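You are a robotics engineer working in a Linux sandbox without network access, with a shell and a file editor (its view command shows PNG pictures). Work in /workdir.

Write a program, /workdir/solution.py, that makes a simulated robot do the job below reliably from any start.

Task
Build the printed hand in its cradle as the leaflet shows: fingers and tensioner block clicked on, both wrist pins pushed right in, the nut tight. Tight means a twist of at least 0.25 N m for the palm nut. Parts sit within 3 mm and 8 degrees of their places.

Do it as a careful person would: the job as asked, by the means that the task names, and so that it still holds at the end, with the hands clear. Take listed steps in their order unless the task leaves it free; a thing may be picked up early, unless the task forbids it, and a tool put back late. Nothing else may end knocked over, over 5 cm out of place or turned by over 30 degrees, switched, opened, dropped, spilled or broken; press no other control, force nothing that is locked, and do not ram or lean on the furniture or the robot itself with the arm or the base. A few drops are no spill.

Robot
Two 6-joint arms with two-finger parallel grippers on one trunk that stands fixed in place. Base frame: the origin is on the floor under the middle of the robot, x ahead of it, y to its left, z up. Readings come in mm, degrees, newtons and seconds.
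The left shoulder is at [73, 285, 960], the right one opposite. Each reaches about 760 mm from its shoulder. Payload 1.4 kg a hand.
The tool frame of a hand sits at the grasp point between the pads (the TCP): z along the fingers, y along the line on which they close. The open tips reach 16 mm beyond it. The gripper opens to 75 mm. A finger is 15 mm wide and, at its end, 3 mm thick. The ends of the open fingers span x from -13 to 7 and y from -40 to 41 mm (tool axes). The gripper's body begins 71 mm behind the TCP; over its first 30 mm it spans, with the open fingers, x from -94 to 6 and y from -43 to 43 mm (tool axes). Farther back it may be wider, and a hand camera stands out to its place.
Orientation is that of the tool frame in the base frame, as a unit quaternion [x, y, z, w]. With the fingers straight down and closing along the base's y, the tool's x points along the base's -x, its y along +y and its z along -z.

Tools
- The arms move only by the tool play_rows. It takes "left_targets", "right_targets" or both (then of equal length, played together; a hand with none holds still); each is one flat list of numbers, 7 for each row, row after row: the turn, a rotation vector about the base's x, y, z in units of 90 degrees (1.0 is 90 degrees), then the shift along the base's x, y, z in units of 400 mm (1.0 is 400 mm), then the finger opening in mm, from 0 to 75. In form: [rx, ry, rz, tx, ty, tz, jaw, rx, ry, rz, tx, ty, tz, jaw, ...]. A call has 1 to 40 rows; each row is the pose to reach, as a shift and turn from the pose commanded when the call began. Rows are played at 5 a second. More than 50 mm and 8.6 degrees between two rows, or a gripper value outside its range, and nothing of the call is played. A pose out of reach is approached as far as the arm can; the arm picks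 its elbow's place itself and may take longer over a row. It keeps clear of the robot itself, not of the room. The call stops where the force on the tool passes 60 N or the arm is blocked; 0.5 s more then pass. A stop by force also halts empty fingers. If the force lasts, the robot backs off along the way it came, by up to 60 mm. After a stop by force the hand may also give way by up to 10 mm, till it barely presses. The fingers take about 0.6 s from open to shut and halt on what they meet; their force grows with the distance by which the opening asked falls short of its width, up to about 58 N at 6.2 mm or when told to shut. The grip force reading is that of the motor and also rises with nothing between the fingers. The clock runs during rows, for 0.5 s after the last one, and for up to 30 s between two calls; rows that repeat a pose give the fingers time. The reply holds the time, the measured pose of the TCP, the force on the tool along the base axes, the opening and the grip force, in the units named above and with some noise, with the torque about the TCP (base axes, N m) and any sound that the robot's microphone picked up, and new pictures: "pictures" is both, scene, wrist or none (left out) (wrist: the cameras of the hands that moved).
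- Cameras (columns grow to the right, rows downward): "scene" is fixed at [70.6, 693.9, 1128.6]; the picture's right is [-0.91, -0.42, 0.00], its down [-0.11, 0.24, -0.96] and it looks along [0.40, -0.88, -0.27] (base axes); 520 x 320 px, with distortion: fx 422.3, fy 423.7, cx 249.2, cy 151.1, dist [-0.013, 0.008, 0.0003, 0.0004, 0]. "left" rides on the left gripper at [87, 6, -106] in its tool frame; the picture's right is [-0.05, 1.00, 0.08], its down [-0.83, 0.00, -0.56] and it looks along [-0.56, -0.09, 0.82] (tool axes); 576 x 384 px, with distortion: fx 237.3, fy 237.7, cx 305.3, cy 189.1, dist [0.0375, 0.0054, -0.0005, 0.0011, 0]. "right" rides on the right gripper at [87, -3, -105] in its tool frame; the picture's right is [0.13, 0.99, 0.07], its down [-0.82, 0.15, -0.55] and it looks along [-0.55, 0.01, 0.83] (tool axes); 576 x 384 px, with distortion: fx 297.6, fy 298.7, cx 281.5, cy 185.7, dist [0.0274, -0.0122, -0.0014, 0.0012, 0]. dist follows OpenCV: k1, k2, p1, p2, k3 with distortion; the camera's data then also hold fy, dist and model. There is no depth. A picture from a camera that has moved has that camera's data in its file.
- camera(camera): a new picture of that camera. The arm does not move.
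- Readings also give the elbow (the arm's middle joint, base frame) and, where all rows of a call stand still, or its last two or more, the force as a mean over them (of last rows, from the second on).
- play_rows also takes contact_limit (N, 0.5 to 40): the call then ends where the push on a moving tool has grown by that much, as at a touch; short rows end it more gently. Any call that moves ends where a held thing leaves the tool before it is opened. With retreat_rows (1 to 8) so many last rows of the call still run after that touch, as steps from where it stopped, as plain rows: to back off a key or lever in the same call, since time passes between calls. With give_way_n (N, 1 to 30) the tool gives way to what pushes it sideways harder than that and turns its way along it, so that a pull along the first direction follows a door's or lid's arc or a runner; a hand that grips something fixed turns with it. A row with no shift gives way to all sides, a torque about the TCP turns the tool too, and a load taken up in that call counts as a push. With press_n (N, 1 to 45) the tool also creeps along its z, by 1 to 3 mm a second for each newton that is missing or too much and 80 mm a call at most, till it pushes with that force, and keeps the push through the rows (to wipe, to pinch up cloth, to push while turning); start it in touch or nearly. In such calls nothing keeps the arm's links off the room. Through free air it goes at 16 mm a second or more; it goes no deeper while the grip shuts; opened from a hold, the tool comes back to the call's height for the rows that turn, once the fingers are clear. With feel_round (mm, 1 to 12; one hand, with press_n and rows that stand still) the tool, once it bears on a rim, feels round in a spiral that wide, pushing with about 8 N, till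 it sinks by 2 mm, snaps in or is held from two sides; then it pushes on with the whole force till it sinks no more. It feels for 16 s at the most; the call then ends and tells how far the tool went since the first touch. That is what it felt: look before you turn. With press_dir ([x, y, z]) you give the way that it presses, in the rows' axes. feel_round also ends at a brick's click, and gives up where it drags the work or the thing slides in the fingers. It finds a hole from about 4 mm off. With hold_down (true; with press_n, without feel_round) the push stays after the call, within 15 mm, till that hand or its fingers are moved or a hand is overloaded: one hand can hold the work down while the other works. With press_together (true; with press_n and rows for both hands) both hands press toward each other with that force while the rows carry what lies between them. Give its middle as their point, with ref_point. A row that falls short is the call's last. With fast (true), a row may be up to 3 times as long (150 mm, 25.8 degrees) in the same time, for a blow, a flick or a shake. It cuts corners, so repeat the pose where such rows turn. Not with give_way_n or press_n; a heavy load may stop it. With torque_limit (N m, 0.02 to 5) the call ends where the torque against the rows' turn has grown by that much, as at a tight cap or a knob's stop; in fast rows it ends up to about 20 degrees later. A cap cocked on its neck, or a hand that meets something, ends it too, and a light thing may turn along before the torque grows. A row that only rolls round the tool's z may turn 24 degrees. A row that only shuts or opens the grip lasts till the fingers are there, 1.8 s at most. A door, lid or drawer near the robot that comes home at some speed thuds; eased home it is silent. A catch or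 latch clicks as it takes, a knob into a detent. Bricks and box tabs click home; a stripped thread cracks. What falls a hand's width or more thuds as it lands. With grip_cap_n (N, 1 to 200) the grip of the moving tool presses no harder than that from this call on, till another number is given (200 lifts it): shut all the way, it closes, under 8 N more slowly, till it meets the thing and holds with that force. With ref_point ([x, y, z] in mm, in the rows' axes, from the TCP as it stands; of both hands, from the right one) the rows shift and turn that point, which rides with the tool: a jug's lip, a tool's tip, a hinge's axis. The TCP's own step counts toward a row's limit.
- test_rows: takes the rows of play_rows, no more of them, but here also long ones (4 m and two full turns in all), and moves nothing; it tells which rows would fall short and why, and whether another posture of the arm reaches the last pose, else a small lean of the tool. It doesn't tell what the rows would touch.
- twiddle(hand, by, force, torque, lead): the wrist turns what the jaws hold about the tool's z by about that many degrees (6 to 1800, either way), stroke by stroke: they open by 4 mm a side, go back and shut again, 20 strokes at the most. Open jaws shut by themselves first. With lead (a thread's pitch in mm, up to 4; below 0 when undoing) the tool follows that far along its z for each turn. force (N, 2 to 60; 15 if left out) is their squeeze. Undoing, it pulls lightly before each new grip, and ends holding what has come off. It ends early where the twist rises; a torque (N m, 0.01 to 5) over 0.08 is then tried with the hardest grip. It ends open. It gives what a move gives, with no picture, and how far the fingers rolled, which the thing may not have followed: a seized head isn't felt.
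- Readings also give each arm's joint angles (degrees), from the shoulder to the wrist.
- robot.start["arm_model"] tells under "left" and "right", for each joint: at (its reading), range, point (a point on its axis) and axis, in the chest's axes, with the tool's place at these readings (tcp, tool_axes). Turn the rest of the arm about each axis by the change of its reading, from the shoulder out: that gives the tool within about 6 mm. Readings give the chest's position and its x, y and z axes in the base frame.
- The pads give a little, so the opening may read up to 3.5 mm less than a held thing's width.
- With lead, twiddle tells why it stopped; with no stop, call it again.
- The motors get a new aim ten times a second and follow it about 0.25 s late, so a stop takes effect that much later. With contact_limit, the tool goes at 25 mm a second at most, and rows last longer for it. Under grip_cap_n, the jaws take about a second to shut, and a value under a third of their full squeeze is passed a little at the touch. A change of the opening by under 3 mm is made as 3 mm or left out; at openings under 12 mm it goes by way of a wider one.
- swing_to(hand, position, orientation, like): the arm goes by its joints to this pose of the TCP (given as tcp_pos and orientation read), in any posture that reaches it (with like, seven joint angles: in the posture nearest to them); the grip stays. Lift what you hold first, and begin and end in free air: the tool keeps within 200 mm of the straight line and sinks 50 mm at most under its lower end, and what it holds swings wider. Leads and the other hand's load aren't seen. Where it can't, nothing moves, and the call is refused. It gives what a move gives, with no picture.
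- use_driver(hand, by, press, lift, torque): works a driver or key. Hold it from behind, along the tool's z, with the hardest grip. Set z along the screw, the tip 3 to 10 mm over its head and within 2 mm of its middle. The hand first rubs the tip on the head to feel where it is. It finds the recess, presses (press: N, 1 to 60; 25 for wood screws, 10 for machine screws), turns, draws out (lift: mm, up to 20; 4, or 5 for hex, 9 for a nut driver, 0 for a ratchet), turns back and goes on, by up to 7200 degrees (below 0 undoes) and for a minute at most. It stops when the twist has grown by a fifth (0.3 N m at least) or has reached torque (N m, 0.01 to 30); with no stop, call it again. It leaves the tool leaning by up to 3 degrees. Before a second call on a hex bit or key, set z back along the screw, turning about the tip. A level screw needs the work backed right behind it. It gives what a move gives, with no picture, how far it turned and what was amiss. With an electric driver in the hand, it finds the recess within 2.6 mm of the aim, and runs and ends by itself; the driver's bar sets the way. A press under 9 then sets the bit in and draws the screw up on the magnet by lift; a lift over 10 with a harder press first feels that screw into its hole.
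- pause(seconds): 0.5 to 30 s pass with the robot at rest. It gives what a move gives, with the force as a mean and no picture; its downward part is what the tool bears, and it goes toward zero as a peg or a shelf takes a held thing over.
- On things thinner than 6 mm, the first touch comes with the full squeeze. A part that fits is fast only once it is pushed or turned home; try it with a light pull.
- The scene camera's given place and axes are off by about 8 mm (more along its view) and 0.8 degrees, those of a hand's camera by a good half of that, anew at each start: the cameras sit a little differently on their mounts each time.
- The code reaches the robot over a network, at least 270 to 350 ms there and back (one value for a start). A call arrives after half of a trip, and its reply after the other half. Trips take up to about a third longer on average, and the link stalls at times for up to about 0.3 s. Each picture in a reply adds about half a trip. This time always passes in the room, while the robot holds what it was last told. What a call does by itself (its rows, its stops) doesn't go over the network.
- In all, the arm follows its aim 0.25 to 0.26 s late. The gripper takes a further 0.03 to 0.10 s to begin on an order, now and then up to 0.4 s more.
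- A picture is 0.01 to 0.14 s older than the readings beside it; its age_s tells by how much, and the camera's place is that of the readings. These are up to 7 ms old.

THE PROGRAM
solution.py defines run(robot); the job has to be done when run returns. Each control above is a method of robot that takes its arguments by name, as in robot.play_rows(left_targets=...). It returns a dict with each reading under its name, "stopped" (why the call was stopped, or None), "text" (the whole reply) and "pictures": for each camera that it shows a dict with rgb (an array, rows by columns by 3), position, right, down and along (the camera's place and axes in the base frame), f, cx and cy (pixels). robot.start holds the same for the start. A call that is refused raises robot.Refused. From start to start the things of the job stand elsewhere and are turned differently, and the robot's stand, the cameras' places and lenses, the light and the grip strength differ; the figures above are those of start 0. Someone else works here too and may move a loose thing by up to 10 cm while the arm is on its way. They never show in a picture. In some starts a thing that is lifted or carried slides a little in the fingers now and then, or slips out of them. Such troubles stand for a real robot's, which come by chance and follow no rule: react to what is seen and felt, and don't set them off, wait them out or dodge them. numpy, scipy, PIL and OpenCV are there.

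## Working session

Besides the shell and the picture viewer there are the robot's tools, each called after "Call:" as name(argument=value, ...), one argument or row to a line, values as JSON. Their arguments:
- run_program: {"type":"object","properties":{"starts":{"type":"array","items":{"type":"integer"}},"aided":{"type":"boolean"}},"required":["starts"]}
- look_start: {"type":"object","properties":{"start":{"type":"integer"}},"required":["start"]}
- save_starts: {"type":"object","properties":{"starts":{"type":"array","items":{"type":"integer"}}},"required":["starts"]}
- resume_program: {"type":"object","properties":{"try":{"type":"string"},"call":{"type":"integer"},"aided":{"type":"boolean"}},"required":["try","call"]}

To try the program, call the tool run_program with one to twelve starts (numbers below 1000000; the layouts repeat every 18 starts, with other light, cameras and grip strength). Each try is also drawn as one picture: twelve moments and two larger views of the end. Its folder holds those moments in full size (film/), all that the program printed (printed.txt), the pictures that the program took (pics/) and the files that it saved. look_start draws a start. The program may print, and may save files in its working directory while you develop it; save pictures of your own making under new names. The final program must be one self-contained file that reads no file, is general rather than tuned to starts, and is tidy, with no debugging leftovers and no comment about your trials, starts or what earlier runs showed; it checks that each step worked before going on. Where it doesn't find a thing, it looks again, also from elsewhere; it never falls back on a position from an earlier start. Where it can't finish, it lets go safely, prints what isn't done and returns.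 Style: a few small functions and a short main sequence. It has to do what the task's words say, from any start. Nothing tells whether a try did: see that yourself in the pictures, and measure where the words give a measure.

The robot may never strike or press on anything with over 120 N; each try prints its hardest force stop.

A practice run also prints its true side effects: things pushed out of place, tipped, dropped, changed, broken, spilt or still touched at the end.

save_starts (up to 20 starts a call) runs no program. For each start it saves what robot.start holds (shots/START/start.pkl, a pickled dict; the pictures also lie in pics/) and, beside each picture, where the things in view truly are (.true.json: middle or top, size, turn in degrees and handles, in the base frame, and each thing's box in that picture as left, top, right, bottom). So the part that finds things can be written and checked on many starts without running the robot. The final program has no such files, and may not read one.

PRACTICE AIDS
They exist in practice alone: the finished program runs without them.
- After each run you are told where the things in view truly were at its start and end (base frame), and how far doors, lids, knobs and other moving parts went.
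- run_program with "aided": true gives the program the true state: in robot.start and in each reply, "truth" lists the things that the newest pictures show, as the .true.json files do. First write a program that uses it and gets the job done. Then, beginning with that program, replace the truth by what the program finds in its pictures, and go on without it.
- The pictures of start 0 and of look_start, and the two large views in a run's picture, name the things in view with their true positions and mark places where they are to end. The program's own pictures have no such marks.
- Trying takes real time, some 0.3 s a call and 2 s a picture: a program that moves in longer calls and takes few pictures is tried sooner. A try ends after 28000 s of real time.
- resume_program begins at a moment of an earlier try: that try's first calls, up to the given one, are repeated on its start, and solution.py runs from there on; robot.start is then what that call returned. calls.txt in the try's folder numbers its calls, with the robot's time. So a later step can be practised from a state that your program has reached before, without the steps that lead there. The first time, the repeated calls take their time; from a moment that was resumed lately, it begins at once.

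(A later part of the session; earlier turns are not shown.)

View /workdir/v/a.png

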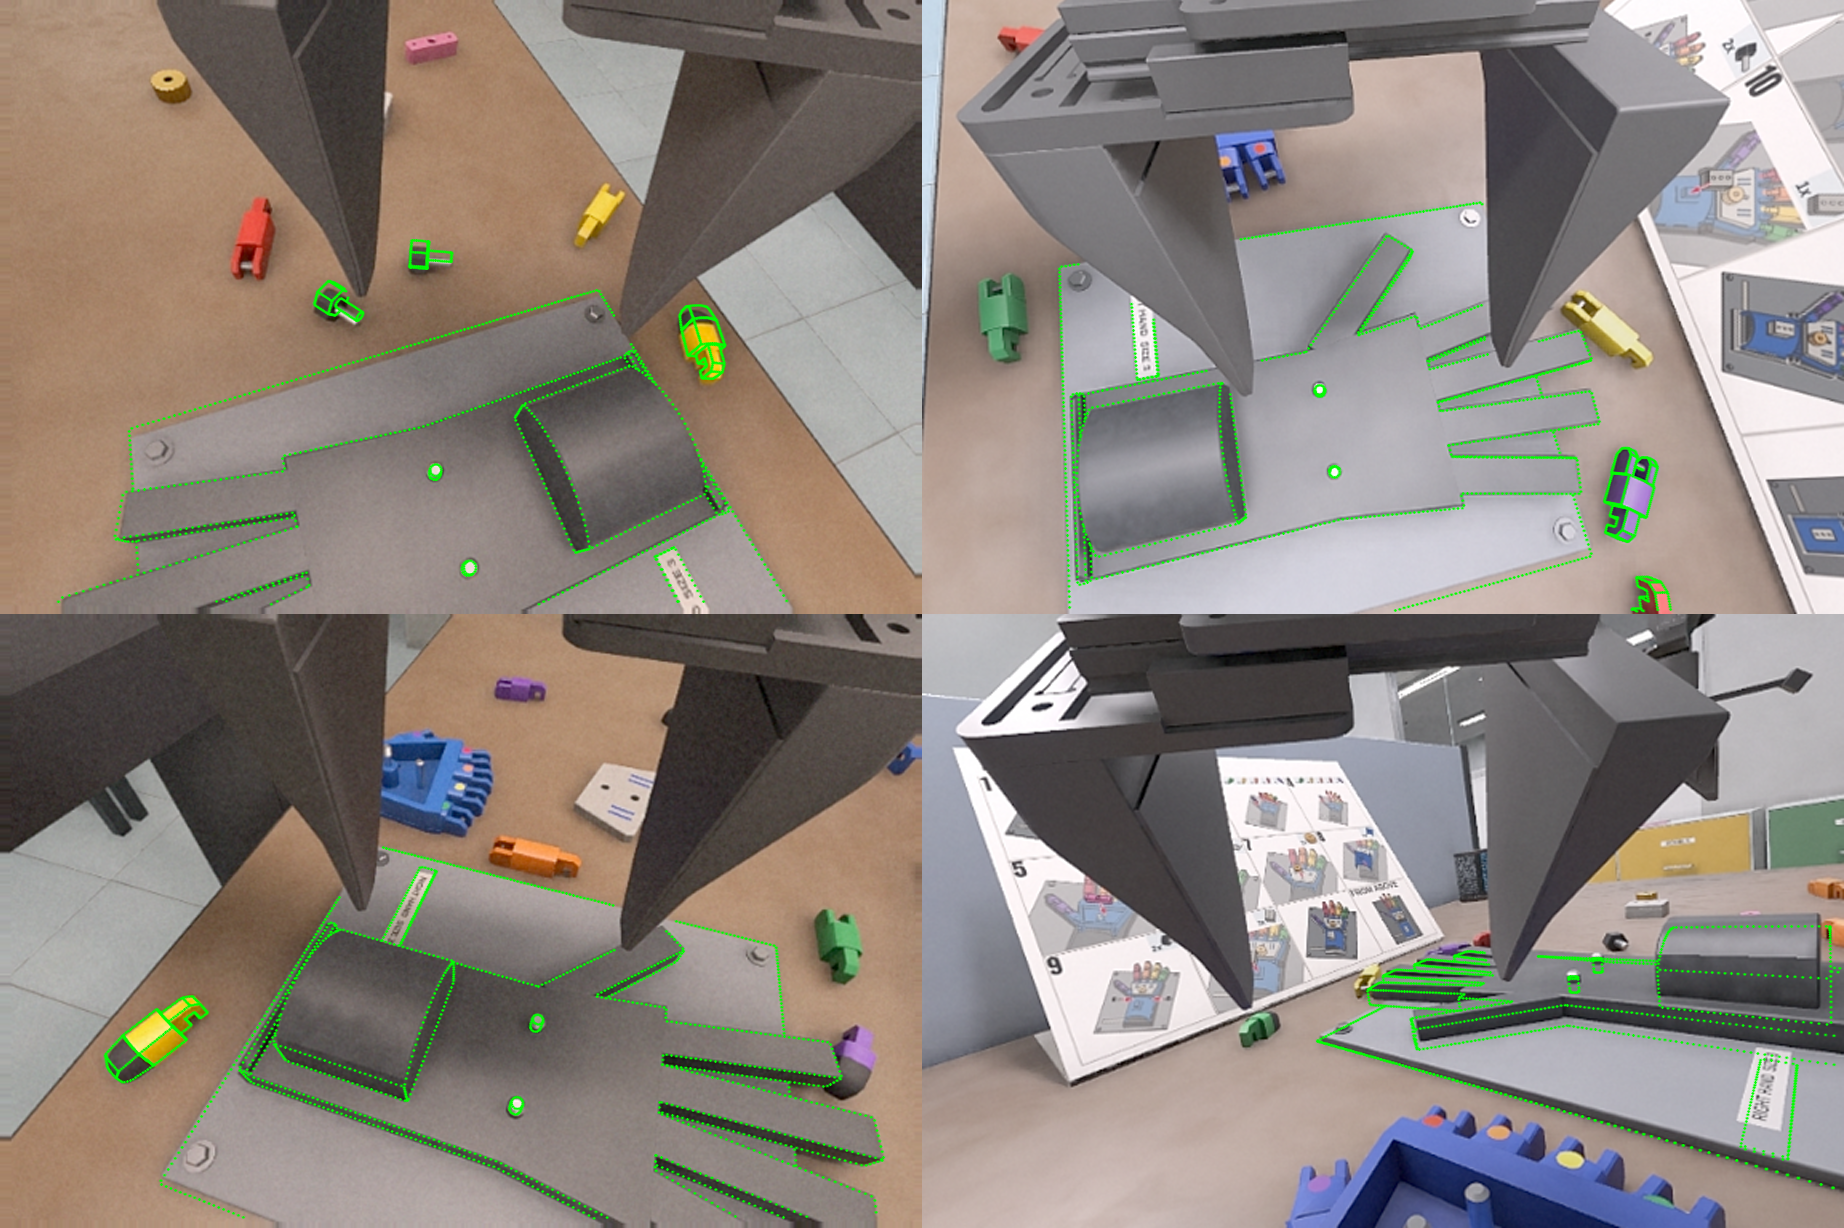

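View /workdir/v/b.png

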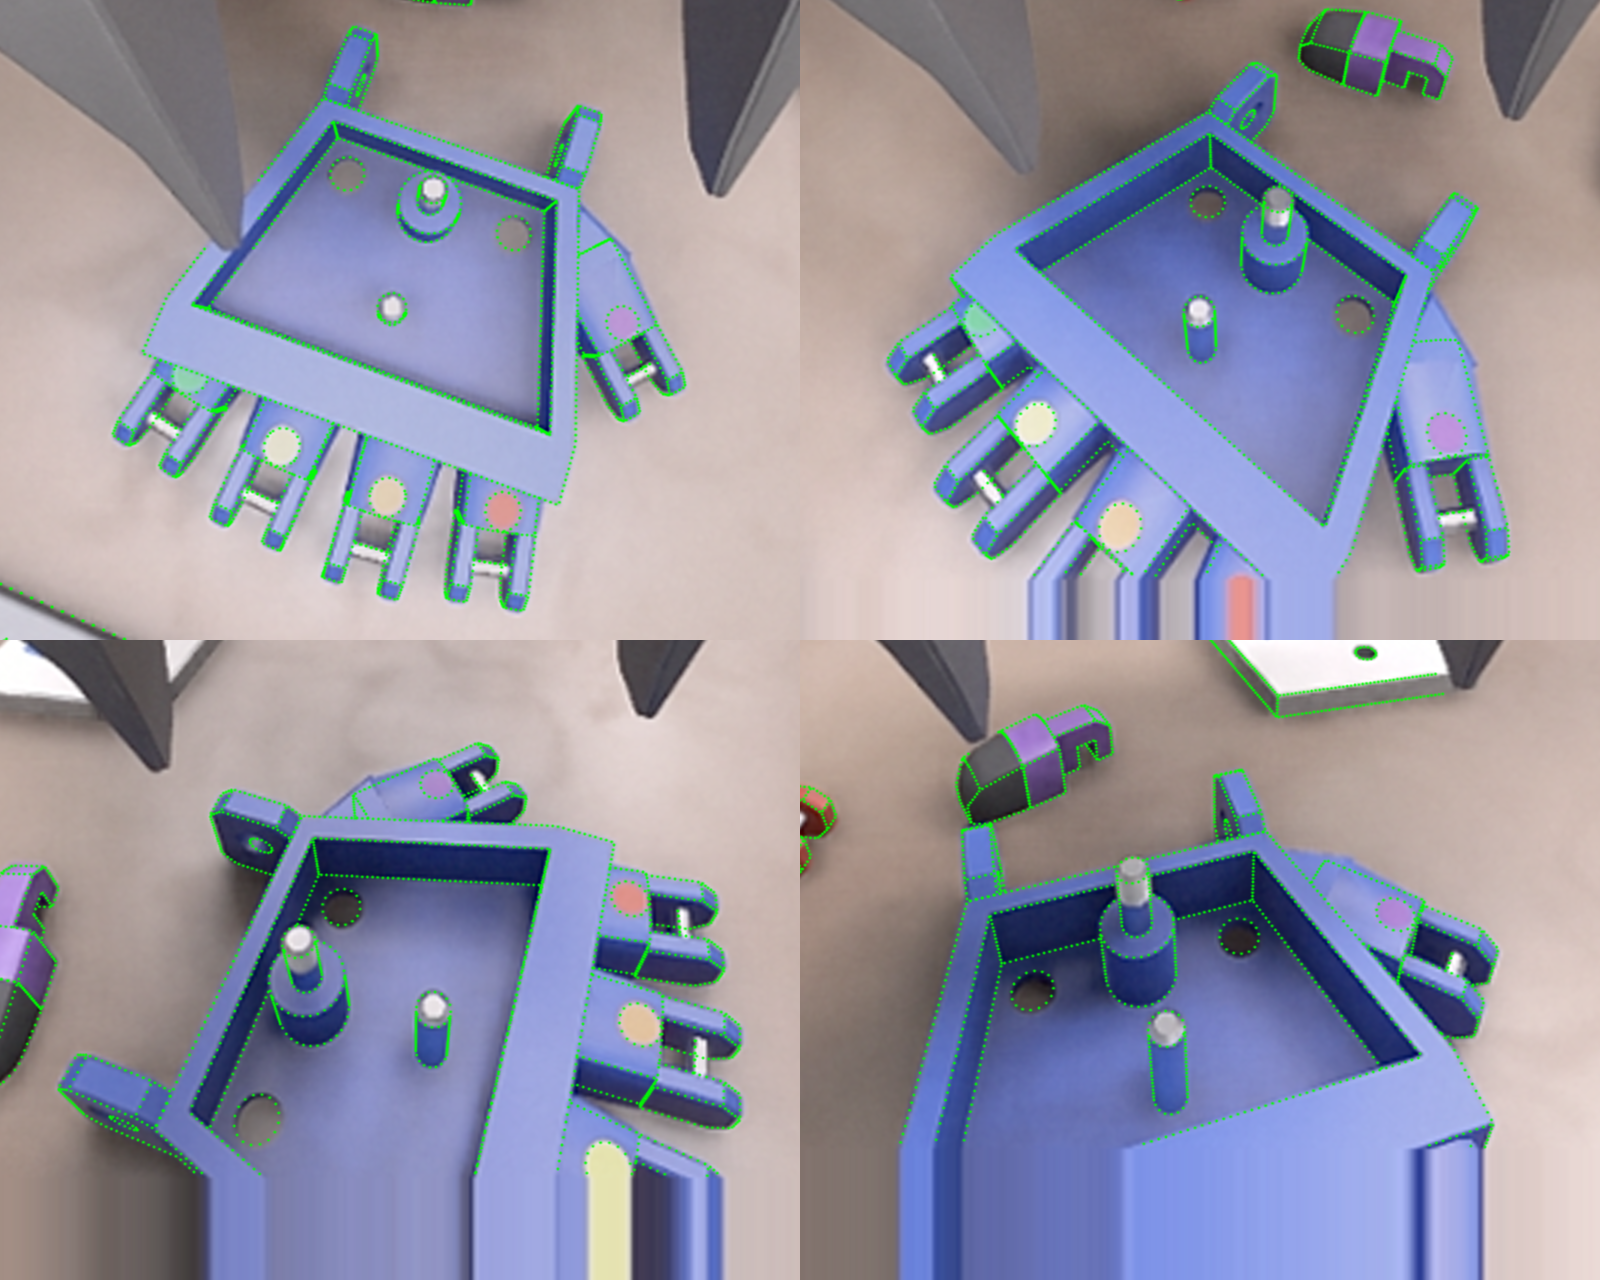

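View /workdir/v/c.png

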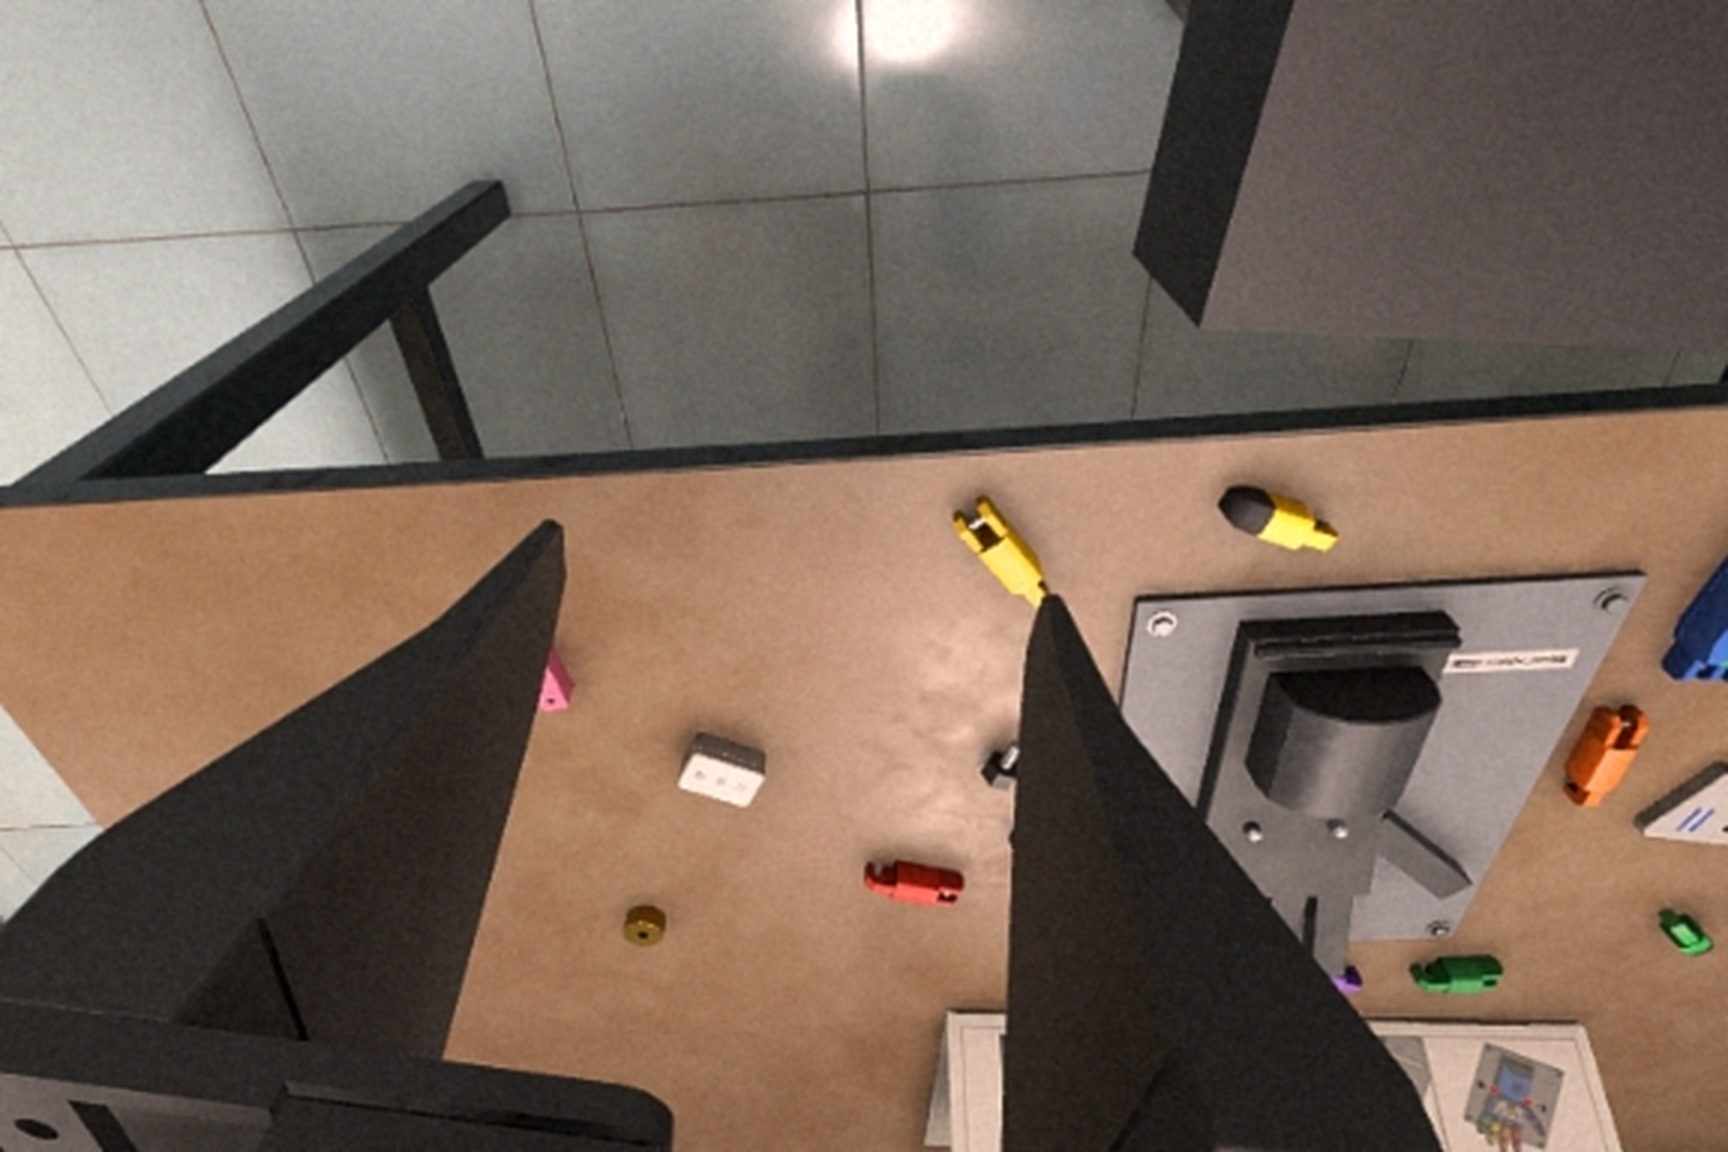

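```bash
cd /workdir && ls -la . src dev data | head -150
```

```text
.:
total 64
drwxr-xr-x 10 agent agent  4096 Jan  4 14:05 .
drwxr-xr-x 22 root  root   4096 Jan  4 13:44 ..
drwxr-xr-x  2 agent agent 16384 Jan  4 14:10 data
drwxr-xr-x  2 agent agent  4096 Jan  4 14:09 dev
drwxr-xr-x  2 agent agent  4096 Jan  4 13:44 pics
drwxr-xr-x  8 agent agent  4096 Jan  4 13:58 runs
drwxr-xr-x 20 agent agent  4096 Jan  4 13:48 shots
-rw-r--r--  1 agent agent  4418 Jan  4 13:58 solution.py
drwxr-xr-x  2 agent agent  4096 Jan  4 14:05 src
drwxr-xr-x  3 agent agent  4096 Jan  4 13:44 start0
drwxr-xr-x  2 agent agent  4096 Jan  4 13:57 v

data:
total 179164
drwxr-xr-x  2 agent agent  16384 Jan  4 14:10 .
drwxr-xr-x 10 agent agent   4096 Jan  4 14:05 ..
-rw-r--r--  1 agent agent    278 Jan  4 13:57 T0.p
-rw-r--r--  1 agent agent    278 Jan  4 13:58 Tp7.p
-rw-r--r--  1 agent agent   3288 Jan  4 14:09 mounts.p
-rw-r--r--  1 agent agent  11576 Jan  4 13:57 poses0.p
-rw-r--r--  1 agent agent   5227 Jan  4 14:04 poses14.p
-rw-r--r--  1 agent agent   9079 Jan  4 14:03 poses7.p
-rw-r--r--  1 agent agent  11017 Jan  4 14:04 poses7r.p
-rw-r--r--  1 agent agent 670457 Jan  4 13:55 s0_bar00.pkl
-rw-r--r--  1 agent agent 313587 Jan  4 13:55 s0_bar00.png
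-rw-r--r--  1 agent agent 670457 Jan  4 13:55 s0_bar01.pkl
-rw-r--r--  1 agent agent 315226 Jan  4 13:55 s0_bar01.png
-rw-r--r--  1 agent agent 670454 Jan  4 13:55 s0_bar02.pkl
-rw-r--r--  1 agent agent 313669 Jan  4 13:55 s0_bar02.png
-rw-r--r--  1 agent agent 670461 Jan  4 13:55 s0_bar03.pkl
-rw-r--r--  1 agent agent 317628 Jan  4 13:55 s0_bar03.png
-rw-r--r--  1 agent agent 670460 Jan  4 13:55 s0_bar04.pkl
-rw-r--r--  1 agent agent 315299 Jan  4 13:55 s0_bar04.png
-rw-r--r--  1 agent agent 670455 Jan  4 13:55 s0_bar05.pkl
-rw-r--r--  1 agent agent 314414 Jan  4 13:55 s0_bar05.png
-rw-r--r--  1 agent agent 670456 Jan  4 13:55 s0_bar06.pkl
-rw-r--r--  1 agent agent 327888 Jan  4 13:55 s0_bar06.png
-rw-r--r--  1 agent agent 670460 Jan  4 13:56 s0_bar07.pkl
-rw-r--r--  1 agent agent 313784 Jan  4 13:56 s0_bar07.png
-rw-r--r--  1 agent agent 670459 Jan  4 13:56 s0_bar08.pkl
-rw-r--r--  1 agent agent 313339 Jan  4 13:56 s0_bar08.png
-rw-r--r--  1 agent agent 670458 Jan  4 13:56 s0_block00.pkl
-rw-r--r--  1 agent agent 308287 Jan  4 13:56 s0_block00.png
-rw-r--r--  1 agent agent 670459 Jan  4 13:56 s0_block01.pkl
-rw-r--r--  1 agent agent 312536 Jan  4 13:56 s0_block01.png
-rw-r--r--  1 agent agent 670459 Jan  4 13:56 s0_block02.pkl
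-rw-r--r--  1 agent agent 310096 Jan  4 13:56 s0_block02.png
-rw-r--r--  1 agent agent 670460 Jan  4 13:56 s0_block03.pkl
-rw-r--r--  1 agent agent 315837 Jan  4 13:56 s0_block03.png
-rw-r--r--  1 agent agent 670455 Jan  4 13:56 s0_block04.pkl
-rw-r--r--  1 agent agent 303919 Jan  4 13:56 s0_block04.png
-rw-r--r--  1 agent agent 670459 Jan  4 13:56 s0_block05.pkl
-rw-r--r--  1 agent agent 326445 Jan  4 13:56 s0_block05.png
-rw-r--r--  1 agent agent 670459 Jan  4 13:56 s0_block06.pkl
-rw-r--r--  1 agent agent 318782 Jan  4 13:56 s0_block06.png
-rw-r--r--  1 agent agent 670461 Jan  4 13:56 s0_block07.pkl
-rw-r--r--  1 agent agent 332655 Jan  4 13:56 s0_block07.png
-rw-r--r--  1 agent agent 670455 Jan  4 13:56 s0_block08.pkl
-rw-r--r--  1 agent agent 306971 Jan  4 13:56 s0_block08.png
-rw-r--r--  1 agent agent 670462 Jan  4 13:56 s0_block09.pkl
-rw-r--r--  1 agent agent 309640 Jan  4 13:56 s0_block09.png
-rw-r--r--  1 agent agent 670456 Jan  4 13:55 s0_cradle00.pkl
-rw-r--r--  1 agent agent 320730 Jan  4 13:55 s0_cradle00.png
-rw-r--r--  1 agent agent 670453 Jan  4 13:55 s0_cradle01.pkl
-rw-r--r--  1 agent agent 338595 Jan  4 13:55 s0_cradle01.png
-rw-r--r--  1 agent agent 670457 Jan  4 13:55 s0_cradle02.pkl
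-rw-r--r--  1 agent agent 339452 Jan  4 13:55 s0_cradle02.png
-rw-r--r--  1 agent agent 670458 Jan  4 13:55 s0_cradle03.pkl
-rw-r--r--  1 agent agent 348781 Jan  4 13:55 s0_cradle03.png
-rw-r--r--  1 agent agent 670455 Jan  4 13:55 s0_cradle04.pkl
-rw-r--r--  1 agent agent 324370 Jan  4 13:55 s0_cradle04.png
-rw-r--r--  1 agent agent 670456 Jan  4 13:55 s0_cradle05.pkl
-rw-r--r--  1 agent agent 356656 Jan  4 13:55 s0_cradle05.png
-rw-r--r--  1 agent agent 670457 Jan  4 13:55 s0_cradle06.pkl
-rw-r--r--  1 agent agent 351043 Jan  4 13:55 s0_cradle06.png
-rw-r--r--  1 agent agent 670456 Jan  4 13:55 s0_cradle07.pkl
-rw-r--r--  1 agent agent 351713 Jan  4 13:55 s0_cradle07.png
-rw-r--r--  1 agent agent 670460 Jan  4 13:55 s0_cradle08.pkl
-rw-r--r--  1 agent agent 330145 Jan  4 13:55 s0_cradle08.png
-rw-r--r--  1 agent agent 670459 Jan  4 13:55 s0_cradle09.pkl
-rw-r--r--  1 agent agent 312253 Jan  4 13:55 s0_cradle09.png
-rw-r--r--  1 agent agent 670454 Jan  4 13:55 s0_pin00.pkl
-rw-r--r--  1 agent agent 316708 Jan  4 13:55 s0_pin00.png
-rw-r--r--  1 agent agent 670456 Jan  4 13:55 s0_pin01.pkl
-rw-r--r--  1 agent agent 322550 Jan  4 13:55 s0_pin01.png
-rw-r--r--  1 agent agent 670457 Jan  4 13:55 s0_pin02.pkl
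-rw-r--r--  1 agent agent 308266 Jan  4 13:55 s0_pin02.png
-rw-r--r--  1 agent agent 670458 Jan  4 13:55 s0_pin03.pkl
-rw-r--r--  1 agent agent 327860 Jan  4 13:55 s0_pin03.png
-rw-r--r--  1 agent agent 670453 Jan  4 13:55 s0_pin04.pkl
-rw-r--r--  1 agent agent 314470 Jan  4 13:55 s0_pin04.png
-rw-r--r--  1 agent agent 670458 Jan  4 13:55 s0_pin05.pkl
-rw-r--r--  1 agent agent 342275 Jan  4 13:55 s0_pin05.png
-rw-r--r--  1 agent agent 670457 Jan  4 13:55 s0_pin06.pkl
-rw-r--r--  1 agent agent 331383 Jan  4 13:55 s0_pin06.png
-rw-r--r--  1 agent agent 670459 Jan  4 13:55 s0_pin07.pkl
-rw-r--r--  1 agent agent 350070 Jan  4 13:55 s0_pin07.png
-rw-r--r--  1 agent agent 670460 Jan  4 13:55 s0_pin08.pkl
-rw-r--r--  1 agent agent 310660 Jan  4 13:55 s0_pin08.png
-rw-r--r--  1 agent agent 670456 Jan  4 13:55 s0_pin09.pkl
-rw-r--r--  1 agent agent 311368 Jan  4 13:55 s0_pin09.png
-rw-r--r--  1 agent agent 670457 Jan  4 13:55 s0_ylink00.pkl
-rw-r--r--  1 agent agent 318540 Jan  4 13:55 s0_ylink00.png
-rw-r--r--  1 agent agent 670455 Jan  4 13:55 s0_ylink01.pkl
-rw-r--r--  1 agent agent 317053 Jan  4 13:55 s0_ylink01.png
-rw-r--r--  1 agent agent 670457 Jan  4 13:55 s0_ylink02.pkl
-rw-r--r--  1 agent agent 315139 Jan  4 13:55 s0_ylink02.png
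-rw-r--r--  1 agent agent 670455 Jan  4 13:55 s0_ylink03.pkl
-rw-r--r--  1 agent agent 319574 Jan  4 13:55 s0_ylink03.png
-rw-r--r--  1 agent agent 670460 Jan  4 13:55 s0_ylink04.pkl
-rw-r--r--  1 agent agent 324243 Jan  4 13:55 s0_ylink04.png
-rw-r--r--  1 agent agent 670455 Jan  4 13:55 s0_ylink05.pkl
-rw-r--r--  1 agent agent 328630 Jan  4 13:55 s0_ylink05.png
-rw-r--r--  1 agent agent 670576 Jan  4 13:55 s0_ylink06.pkl
-rw-r--r--  1 agent agent 344378 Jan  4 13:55 s0_ylink06.png
-rw-r--r--  1 agent agent 670461 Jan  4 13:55 s0_ylink07.pkl
-rw-r--r--  1 agent agent 332951 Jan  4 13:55 s0_ylink07.png
-rw-r--r--  1 agent agent 670458 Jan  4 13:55 s0_ylink08.pkl
-rw-r--r--  1 agent agent 347174 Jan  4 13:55 s0_ylink08.png
-rw-r--r--  1 agent agent 670464 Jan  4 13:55 s0_ylink09.pkl
-rw-r--r--  1 agent agent 317859 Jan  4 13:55 s0_ylink09.png
-rw-r--r--  1 agent agent 670462 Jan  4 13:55 s0_ylink10.pkl
-rw-r--r--  1 agent agent 319541 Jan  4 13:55 s0_ylink10.png
-rw-r--r--  1 agent agent 670454 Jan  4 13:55 s0_ytip00.pkl
-rw-r--r--  1 agent agent 325083 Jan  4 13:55 s0_ytip00.png
-rw-r--r--  1 agent agent 670455 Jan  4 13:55 s0_ytip01.pkl
-rw-r--r--  1 agent agent 325719 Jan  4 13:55 s0_ytip01.png
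-rw-r--r--  1 agent agent 670456 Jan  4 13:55 s0_ytip02.pkl
-rw-r--r--  1 agent agent 324127 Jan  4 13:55 s0_ytip02.png
-rw-r--r--  1 agent agent 670455 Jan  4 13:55 s0_ytip03.pkl
-rw-r--r--  1 agent agent 317595 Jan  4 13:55 s0_ytip03.png
-rw-r--r--  1 agent agent 670457 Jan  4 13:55 s0_ytip04.pkl
-rw-r--r--  1 agent agent 311165 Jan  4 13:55 s0_ytip04.png
-rw-r--r--  1 agent agent 670458 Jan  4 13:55 s0_ytip05.pkl
-rw-r--r--  1 agent agent 334951 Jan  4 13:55 s0_ytip05.png
-rw-r--r--  1 agent agent 670459 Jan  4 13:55 s0_ytip06.pkl
-rw-r--r--  1 agent agent 336378 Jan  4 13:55 s0_ytip06.png
-rw-r--r--  1 agent agent 670456 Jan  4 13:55 s0_ytip07.pkl
-rw-r--r--  1 agent agent 315983 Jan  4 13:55 s0_ytip07.png
-rw-r--r--  1 agent agent 670459 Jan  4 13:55 s0_ytip08.pkl
-rw-r--r--  1 agent agent 307212 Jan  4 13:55 s0_ytip08.png
-rw-r--r--  1 agent agent 670457 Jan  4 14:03 s14_cover00.pkl
-rw-r--r--  1 agent agent 267732 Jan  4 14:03 s14_cover00.png
-rw-r--r--  1 agent agent 670455 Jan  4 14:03 s14_cover01.pkl
-rw-r--r--  1 agent agent 276210 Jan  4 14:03 s14_cover01.png
-rw-r--r--  1 agent agent 670457 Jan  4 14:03 s14_cover02.pkl
-rw-r--r--  1 agent agent 270596 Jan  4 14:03 s14_cover02.png
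```

```bash
cd /workdir && cat src/10_geometry.py src/30_picture.py
```

```text
"""Builds the printed hand in its cradle.

Every part is known as a set of convex solids. The hand cameras find the parts by fitting the
edges of these models, which also calibrates the arms, and guide each part into its place.
Lengths are in mm, angles in degrees, poses are 4 x 4 matrices.
"""
import functools
import itertools

import cv2
import numpy as np
from numpy.linalg import inv, norm
from scipy.spatial import ConvexHull
from scipy.spatial.transform import Rotation


# ---------------------------------------------------------------- poses

def pose(turn=(0, 0, 0), shift=(0, 0, 0)):
    T = np.eye(4)
    T[:3, :3] = cv2.Rodrigues(np.radians(np.array(turn, float)))[0]
    T[:3, 3] = shift
    return T


def at(x=0.0, y=0.0, z=0.0, yaw=0.0):
    return pose((0, 0, yaw), (x, y, z))


def moved(T, points):
    return np.asarray(points) @ T[:3, :3].T + T[:3, 3]


def twist(T):
    """The six numbers (turn, shift) of a pose."""
    return np.r_[np.degrees(cv2.Rodrigues(T[:3, :3])[0].ravel()), T[:3, 3]]


def untwist(x):
    return pose(x[:3], x[3:6])


def yaw_of(T):
    return np.degrees(np.arctan2(T[1, 0], T[0, 0]))


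def unit(v):
    return v / np.maximum(norm(v, axis=-1, keepdims=True), 1e-9)


# ---------------------------------------------------------------- solids

def prism(outline, low, high, axis=2):
    """Corners of an outline that is drawn out along one axis."""
    outline = np.array(outline, float)
    return np.vstack([np.insert(outline, axis, level, axis=1) for level in (low, high)])


def box(x0, x1, y0, y1, z0, z1):
    return prism([(x0, y0), (x1, y0), (x1, y1), (x0, y1)], z0, z1)


def circle(a, b, radius, corners=16):
    angle = np.arange(corners) * 2 * np.pi / corners
    return np.c_[a + radius * np.cos(angle), b + radius * np.sin(angle)]


def mirrored(outline, axis):
    outline = np.array(outline, float)
    return np.vstack([outline, outline * np.where(np.arange(outline.shape[1]) == axis, -1, 1)])


class Shape:
    """A union of convex solids, each with its corners and paint, and points along its edges."""

    def __init__(self, solids, spacing=1.2):
        self.solids = [corners for corners, _ in solids]
        self.paints = np.array([paint for _, paint in solids])
        self.corners = np.vstack(self.solids)
        hulls = [ConvexHull(corners) for corners in self.solids]
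        planes = [np.unique(hull.equations.round(5), axis=0) for hull in hulls]
        self.planes = np.vstack(planes)
        self.first_plane = np.cumsum([0] + [len(p) for p in planes[:-1]])
        rows, first = [], 0
        for number, hull in enumerate(hulls):
            for face, corner in np.argwhere(hull.neighbors > np.arange(len(hull.neighbors))[:, None]):
                normals = hull.equations[[face, hull.neighbors[face, corner]], :3]
                a, b = np.delete(hull.simplices[face], corner) + first
                length = norm(self.corners[a] - self.corners[b])
                if normals[0] @ normals[1] < 0.995 and length > 0.4:
                    count = max(1, round(length / spacing))
                    rows += [(a, b, number, (i + 0.5) / count, length / count / spacing, *normals.ravel())
                             for i in range(count)]
            first += len(hull.points)
        rows = np.array(rows)
        self._keep(rows)
        self._keep(rows[self._exposed()])

    def _keep(self, rows):
        self.rows = rows
        a, b = self.corners[rows[:, :2].T.astype(int)]
        self.points, self.tangents = a + (b - a) * rows[:, 3:4], unit(b - a)
        self.owner, self.share = rows[:, 2].astype(int), np.minimum(rows[:, 4], 1)
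        self.normals = rows[:, 5:].reshape(-1, 2, 3)

    def _exposed(self):
        """Edges that are neither buried in another solid nor flush with one of the same paint."""
        alike = self.paints[self.owner][:, None] == self.paints
        alike[np.arange(len(alike)), self.owner] = False
        keep = self.depths(self.points).min(1) > -0.05
        for face, other in (self.normals.transpose(1, 0, 2), self.normals.transpose(1, 0, 2)[::-1]):
            onward = self.points + 0.3 * unit(other - face * (face * other).sum(1, keepdims=True))
            below, above = self.depths(onward - 0.15 * face), self.depths(onward + 0.15 * face)
            keep &= ~(((below < 0) & alike).any(1) & (above.min(1) > 0))
        return keep

    def depths(self, points):
        """About how far each point lies outside each solid."""
        return np.maximum.reduceat(points @ self.planes[:, :3].T + self.planes[:, 3], self.first_plane, axis=1)

    def hides(self, eye, points, margin=-0.08):
        """Which points lie behind the shape, seen from eye."""
        rate = ((points - eye) @ self.planes[:, :3].T).astype(np.float32) + np.float32(1e-9)
        crossing = (margin - self.planes[:, :3] @ eye - self.planes[:, 3]).astype(np.float32) / rate
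        enter = np.maximum.reduceat(np.where(rate < 0, crossing, 0), self.first_plane, axis=1)
        leave = np.minimum.reduceat(np.where(rate > 0, crossing, 1), self.first_plane, axis=1)
        return (enter < leave).any(1)

    def edges(self, eye):
        """Numbers of the edge points that show from eye."""
        facing = np.einsum('nij,nj->ni', self.normals, eye - self.points) > 0
        sharp = (self.normals[:, 0] * self.normals[:, 1]).sum(1) < 0.8
        index = np.flatnonzero((facing[:, 0] != facing[:, 1]) | (sharp & facing[:, 0]))
        return index[~self.hides(eye, self.points[index])]


# ---------------------------------------------------------------- pictures

class Picture:
    """A camera picture without its lens distortion, as brightness and two colour differences."""

    def __init__(self, data):
        self.K = np.array([[data['f'], 0, data['cx']], [0, data.get('fy', data['f']), data['cy']], [0, 0, 1]])
        self.size = np.array(data['rgb'].shape[1::-1])
        grid = cv2.initUndistortRectifyMap(self.K, np.array(data.get('dist', np.zeros(5)), float), None, self.K,
                                           tuple(self.size), cv2.CV_32FC2)[0]
        self.rgb = cv2.remap(np.float32(data['rgb']), grid, None, cv2.INTER_CUBIC,
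                             borderMode=cv2.BORDER_REPLICATE).clip(0, 255)
        self.free = ((grid > 3) & (grid < self.size - 4)).all(2)
        self.tones = cv2.GaussianBlur(self.rgb, (0, 0), 0.6) @ np.float32([[0.3, 0.59, 0.11], [0.7, -0.59, -0.11],
                                                                          [-0.24, -0.47, 0.71]]).T

    def pixels(self, points):
        return (points / np.maximum(points[..., 2:], 1)) @ self.K[:2].T

    def rays(self, pixels):
        return np.insert(np.asarray(pixels, float), 2, 1, axis=-1) @ inv(self.K).T

    def shows(self, pixels):
        column, row = np.moveaxis(np.clip(np.rint(pixels), 0, self.size - 1).astype(int), -1, 0)
        return self.free[row, column] & (pixels > 1).all(-1) & (pixels < self.size - 2).all(-1)

    def slopes(self, pixels, across, reach):
        """Edge strength at half-pixel steps across the given places."""
        steps = np.arange(-2 * reach - 2, 2 * reach + 3) / 2
        along = across[:, ::-1] * (1, -1)
        lines = pixels[:, None] + steps[:, None] * across[:, None]
        profile = sum(cv2.remap(self.tones, np.float32(lines + side * along[:, None]), None, cv2.INTER_CUBIC,
                                borderMode=cv2.BORDER_REPLICATE) for side in (-1.2, 0, 1.2)) / 3
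        return steps[1:-1], norm(profile[:, 2:] - profile[:, :-2], axis=2) / np.sqrt(profile[:, 1:-1, 0] / 100 + 0.2)

    def nearest_edges(self, pixels, across, reach):
        """Offset to the likeliest edge across each place, and how clear it is (0 to 1)."""
        steps, slope = self.slopes(pixels, across, reach)
        before, middle, after = slope[:, :-2], slope[:, 1:-1], slope[:, 2:]
        clear = np.where((middle >= before) & (middle > after), middle ** 2 / (middle ** 2 + 25), 0)
        best = np.arange(len(pixels)), (clear * middle ** 0.3 * np.exp(-(steps[1:-1] / reach) ** 2)).argmax(1)
        bend = np.minimum(before[best] - 2 * middle[best] + after[best], -1e-6)
        return steps[1:-1][best[1]] + np.clip(0.25 * (before[best] - after[best]) / bend, -0.5, 0.5), clear[best]

    def outline(self, shape, T, index):
        """Pixels of a shape's edge points at pose T, and the directions across them."""
        points = moved(T, shape.points[index])
        pixels = self.pixels(points)
        along = unit(self.pixels(points + 0.1 * shape.tangents[index] @ T[:3, :3].T) - pixels)
        return points, pixels, along[:, ::-1] * (1, -1)

    def grain(self):
        """The doubled direction of the edges at each pixel, longer where they are clear."""
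        dx, dy = (cv2.Sobel(self.tones, -1, *order) / 8 for order in ((1, 0), (0, 1)))
        power = (dx * dx + dy * dy).sum(2) + 16 * (self.tones[..., 0] / 100 + 0.2)
        return np.dstack([(dx * dx - dy * dy).sum(2), 2 * (dx * dy).sum(2)]) * (self.free / power)[..., None]

    def agreement(self, shape, poses, index, blur):
        """How well the given edge points lie on edges of like direction, for many poses."""
        grain = cv2.GaussianBlur(self.grain, (0, 0), blur)
        ends = np.float32(np.insert([shape.points[index], shape.points[index] + shape.tangents[index]], 3, 1, axis=2))
        scores = []
        for batch in np.array_split(np.float32(self.K @ np.asarray(poses)[:, :3]), len(poses) // 2000 + 1):
            start, end = (p[..., :2] / np.maximum(p[..., 2:], 1) for p in (e @ batch.transpose(0, 2, 1) for e in ends))
            u, v = np.moveaxis(unit(end - start), 2, 0)
            found = cv2.remap(grain, np.ascontiguousarray(start), None, cv2.INTER_LINEAR)
            scores.append((found[..., 0] * (v * v - u * u) - found[..., 1] * 2 * u * v).mean(1))
        return np.concatenate(scores)
```

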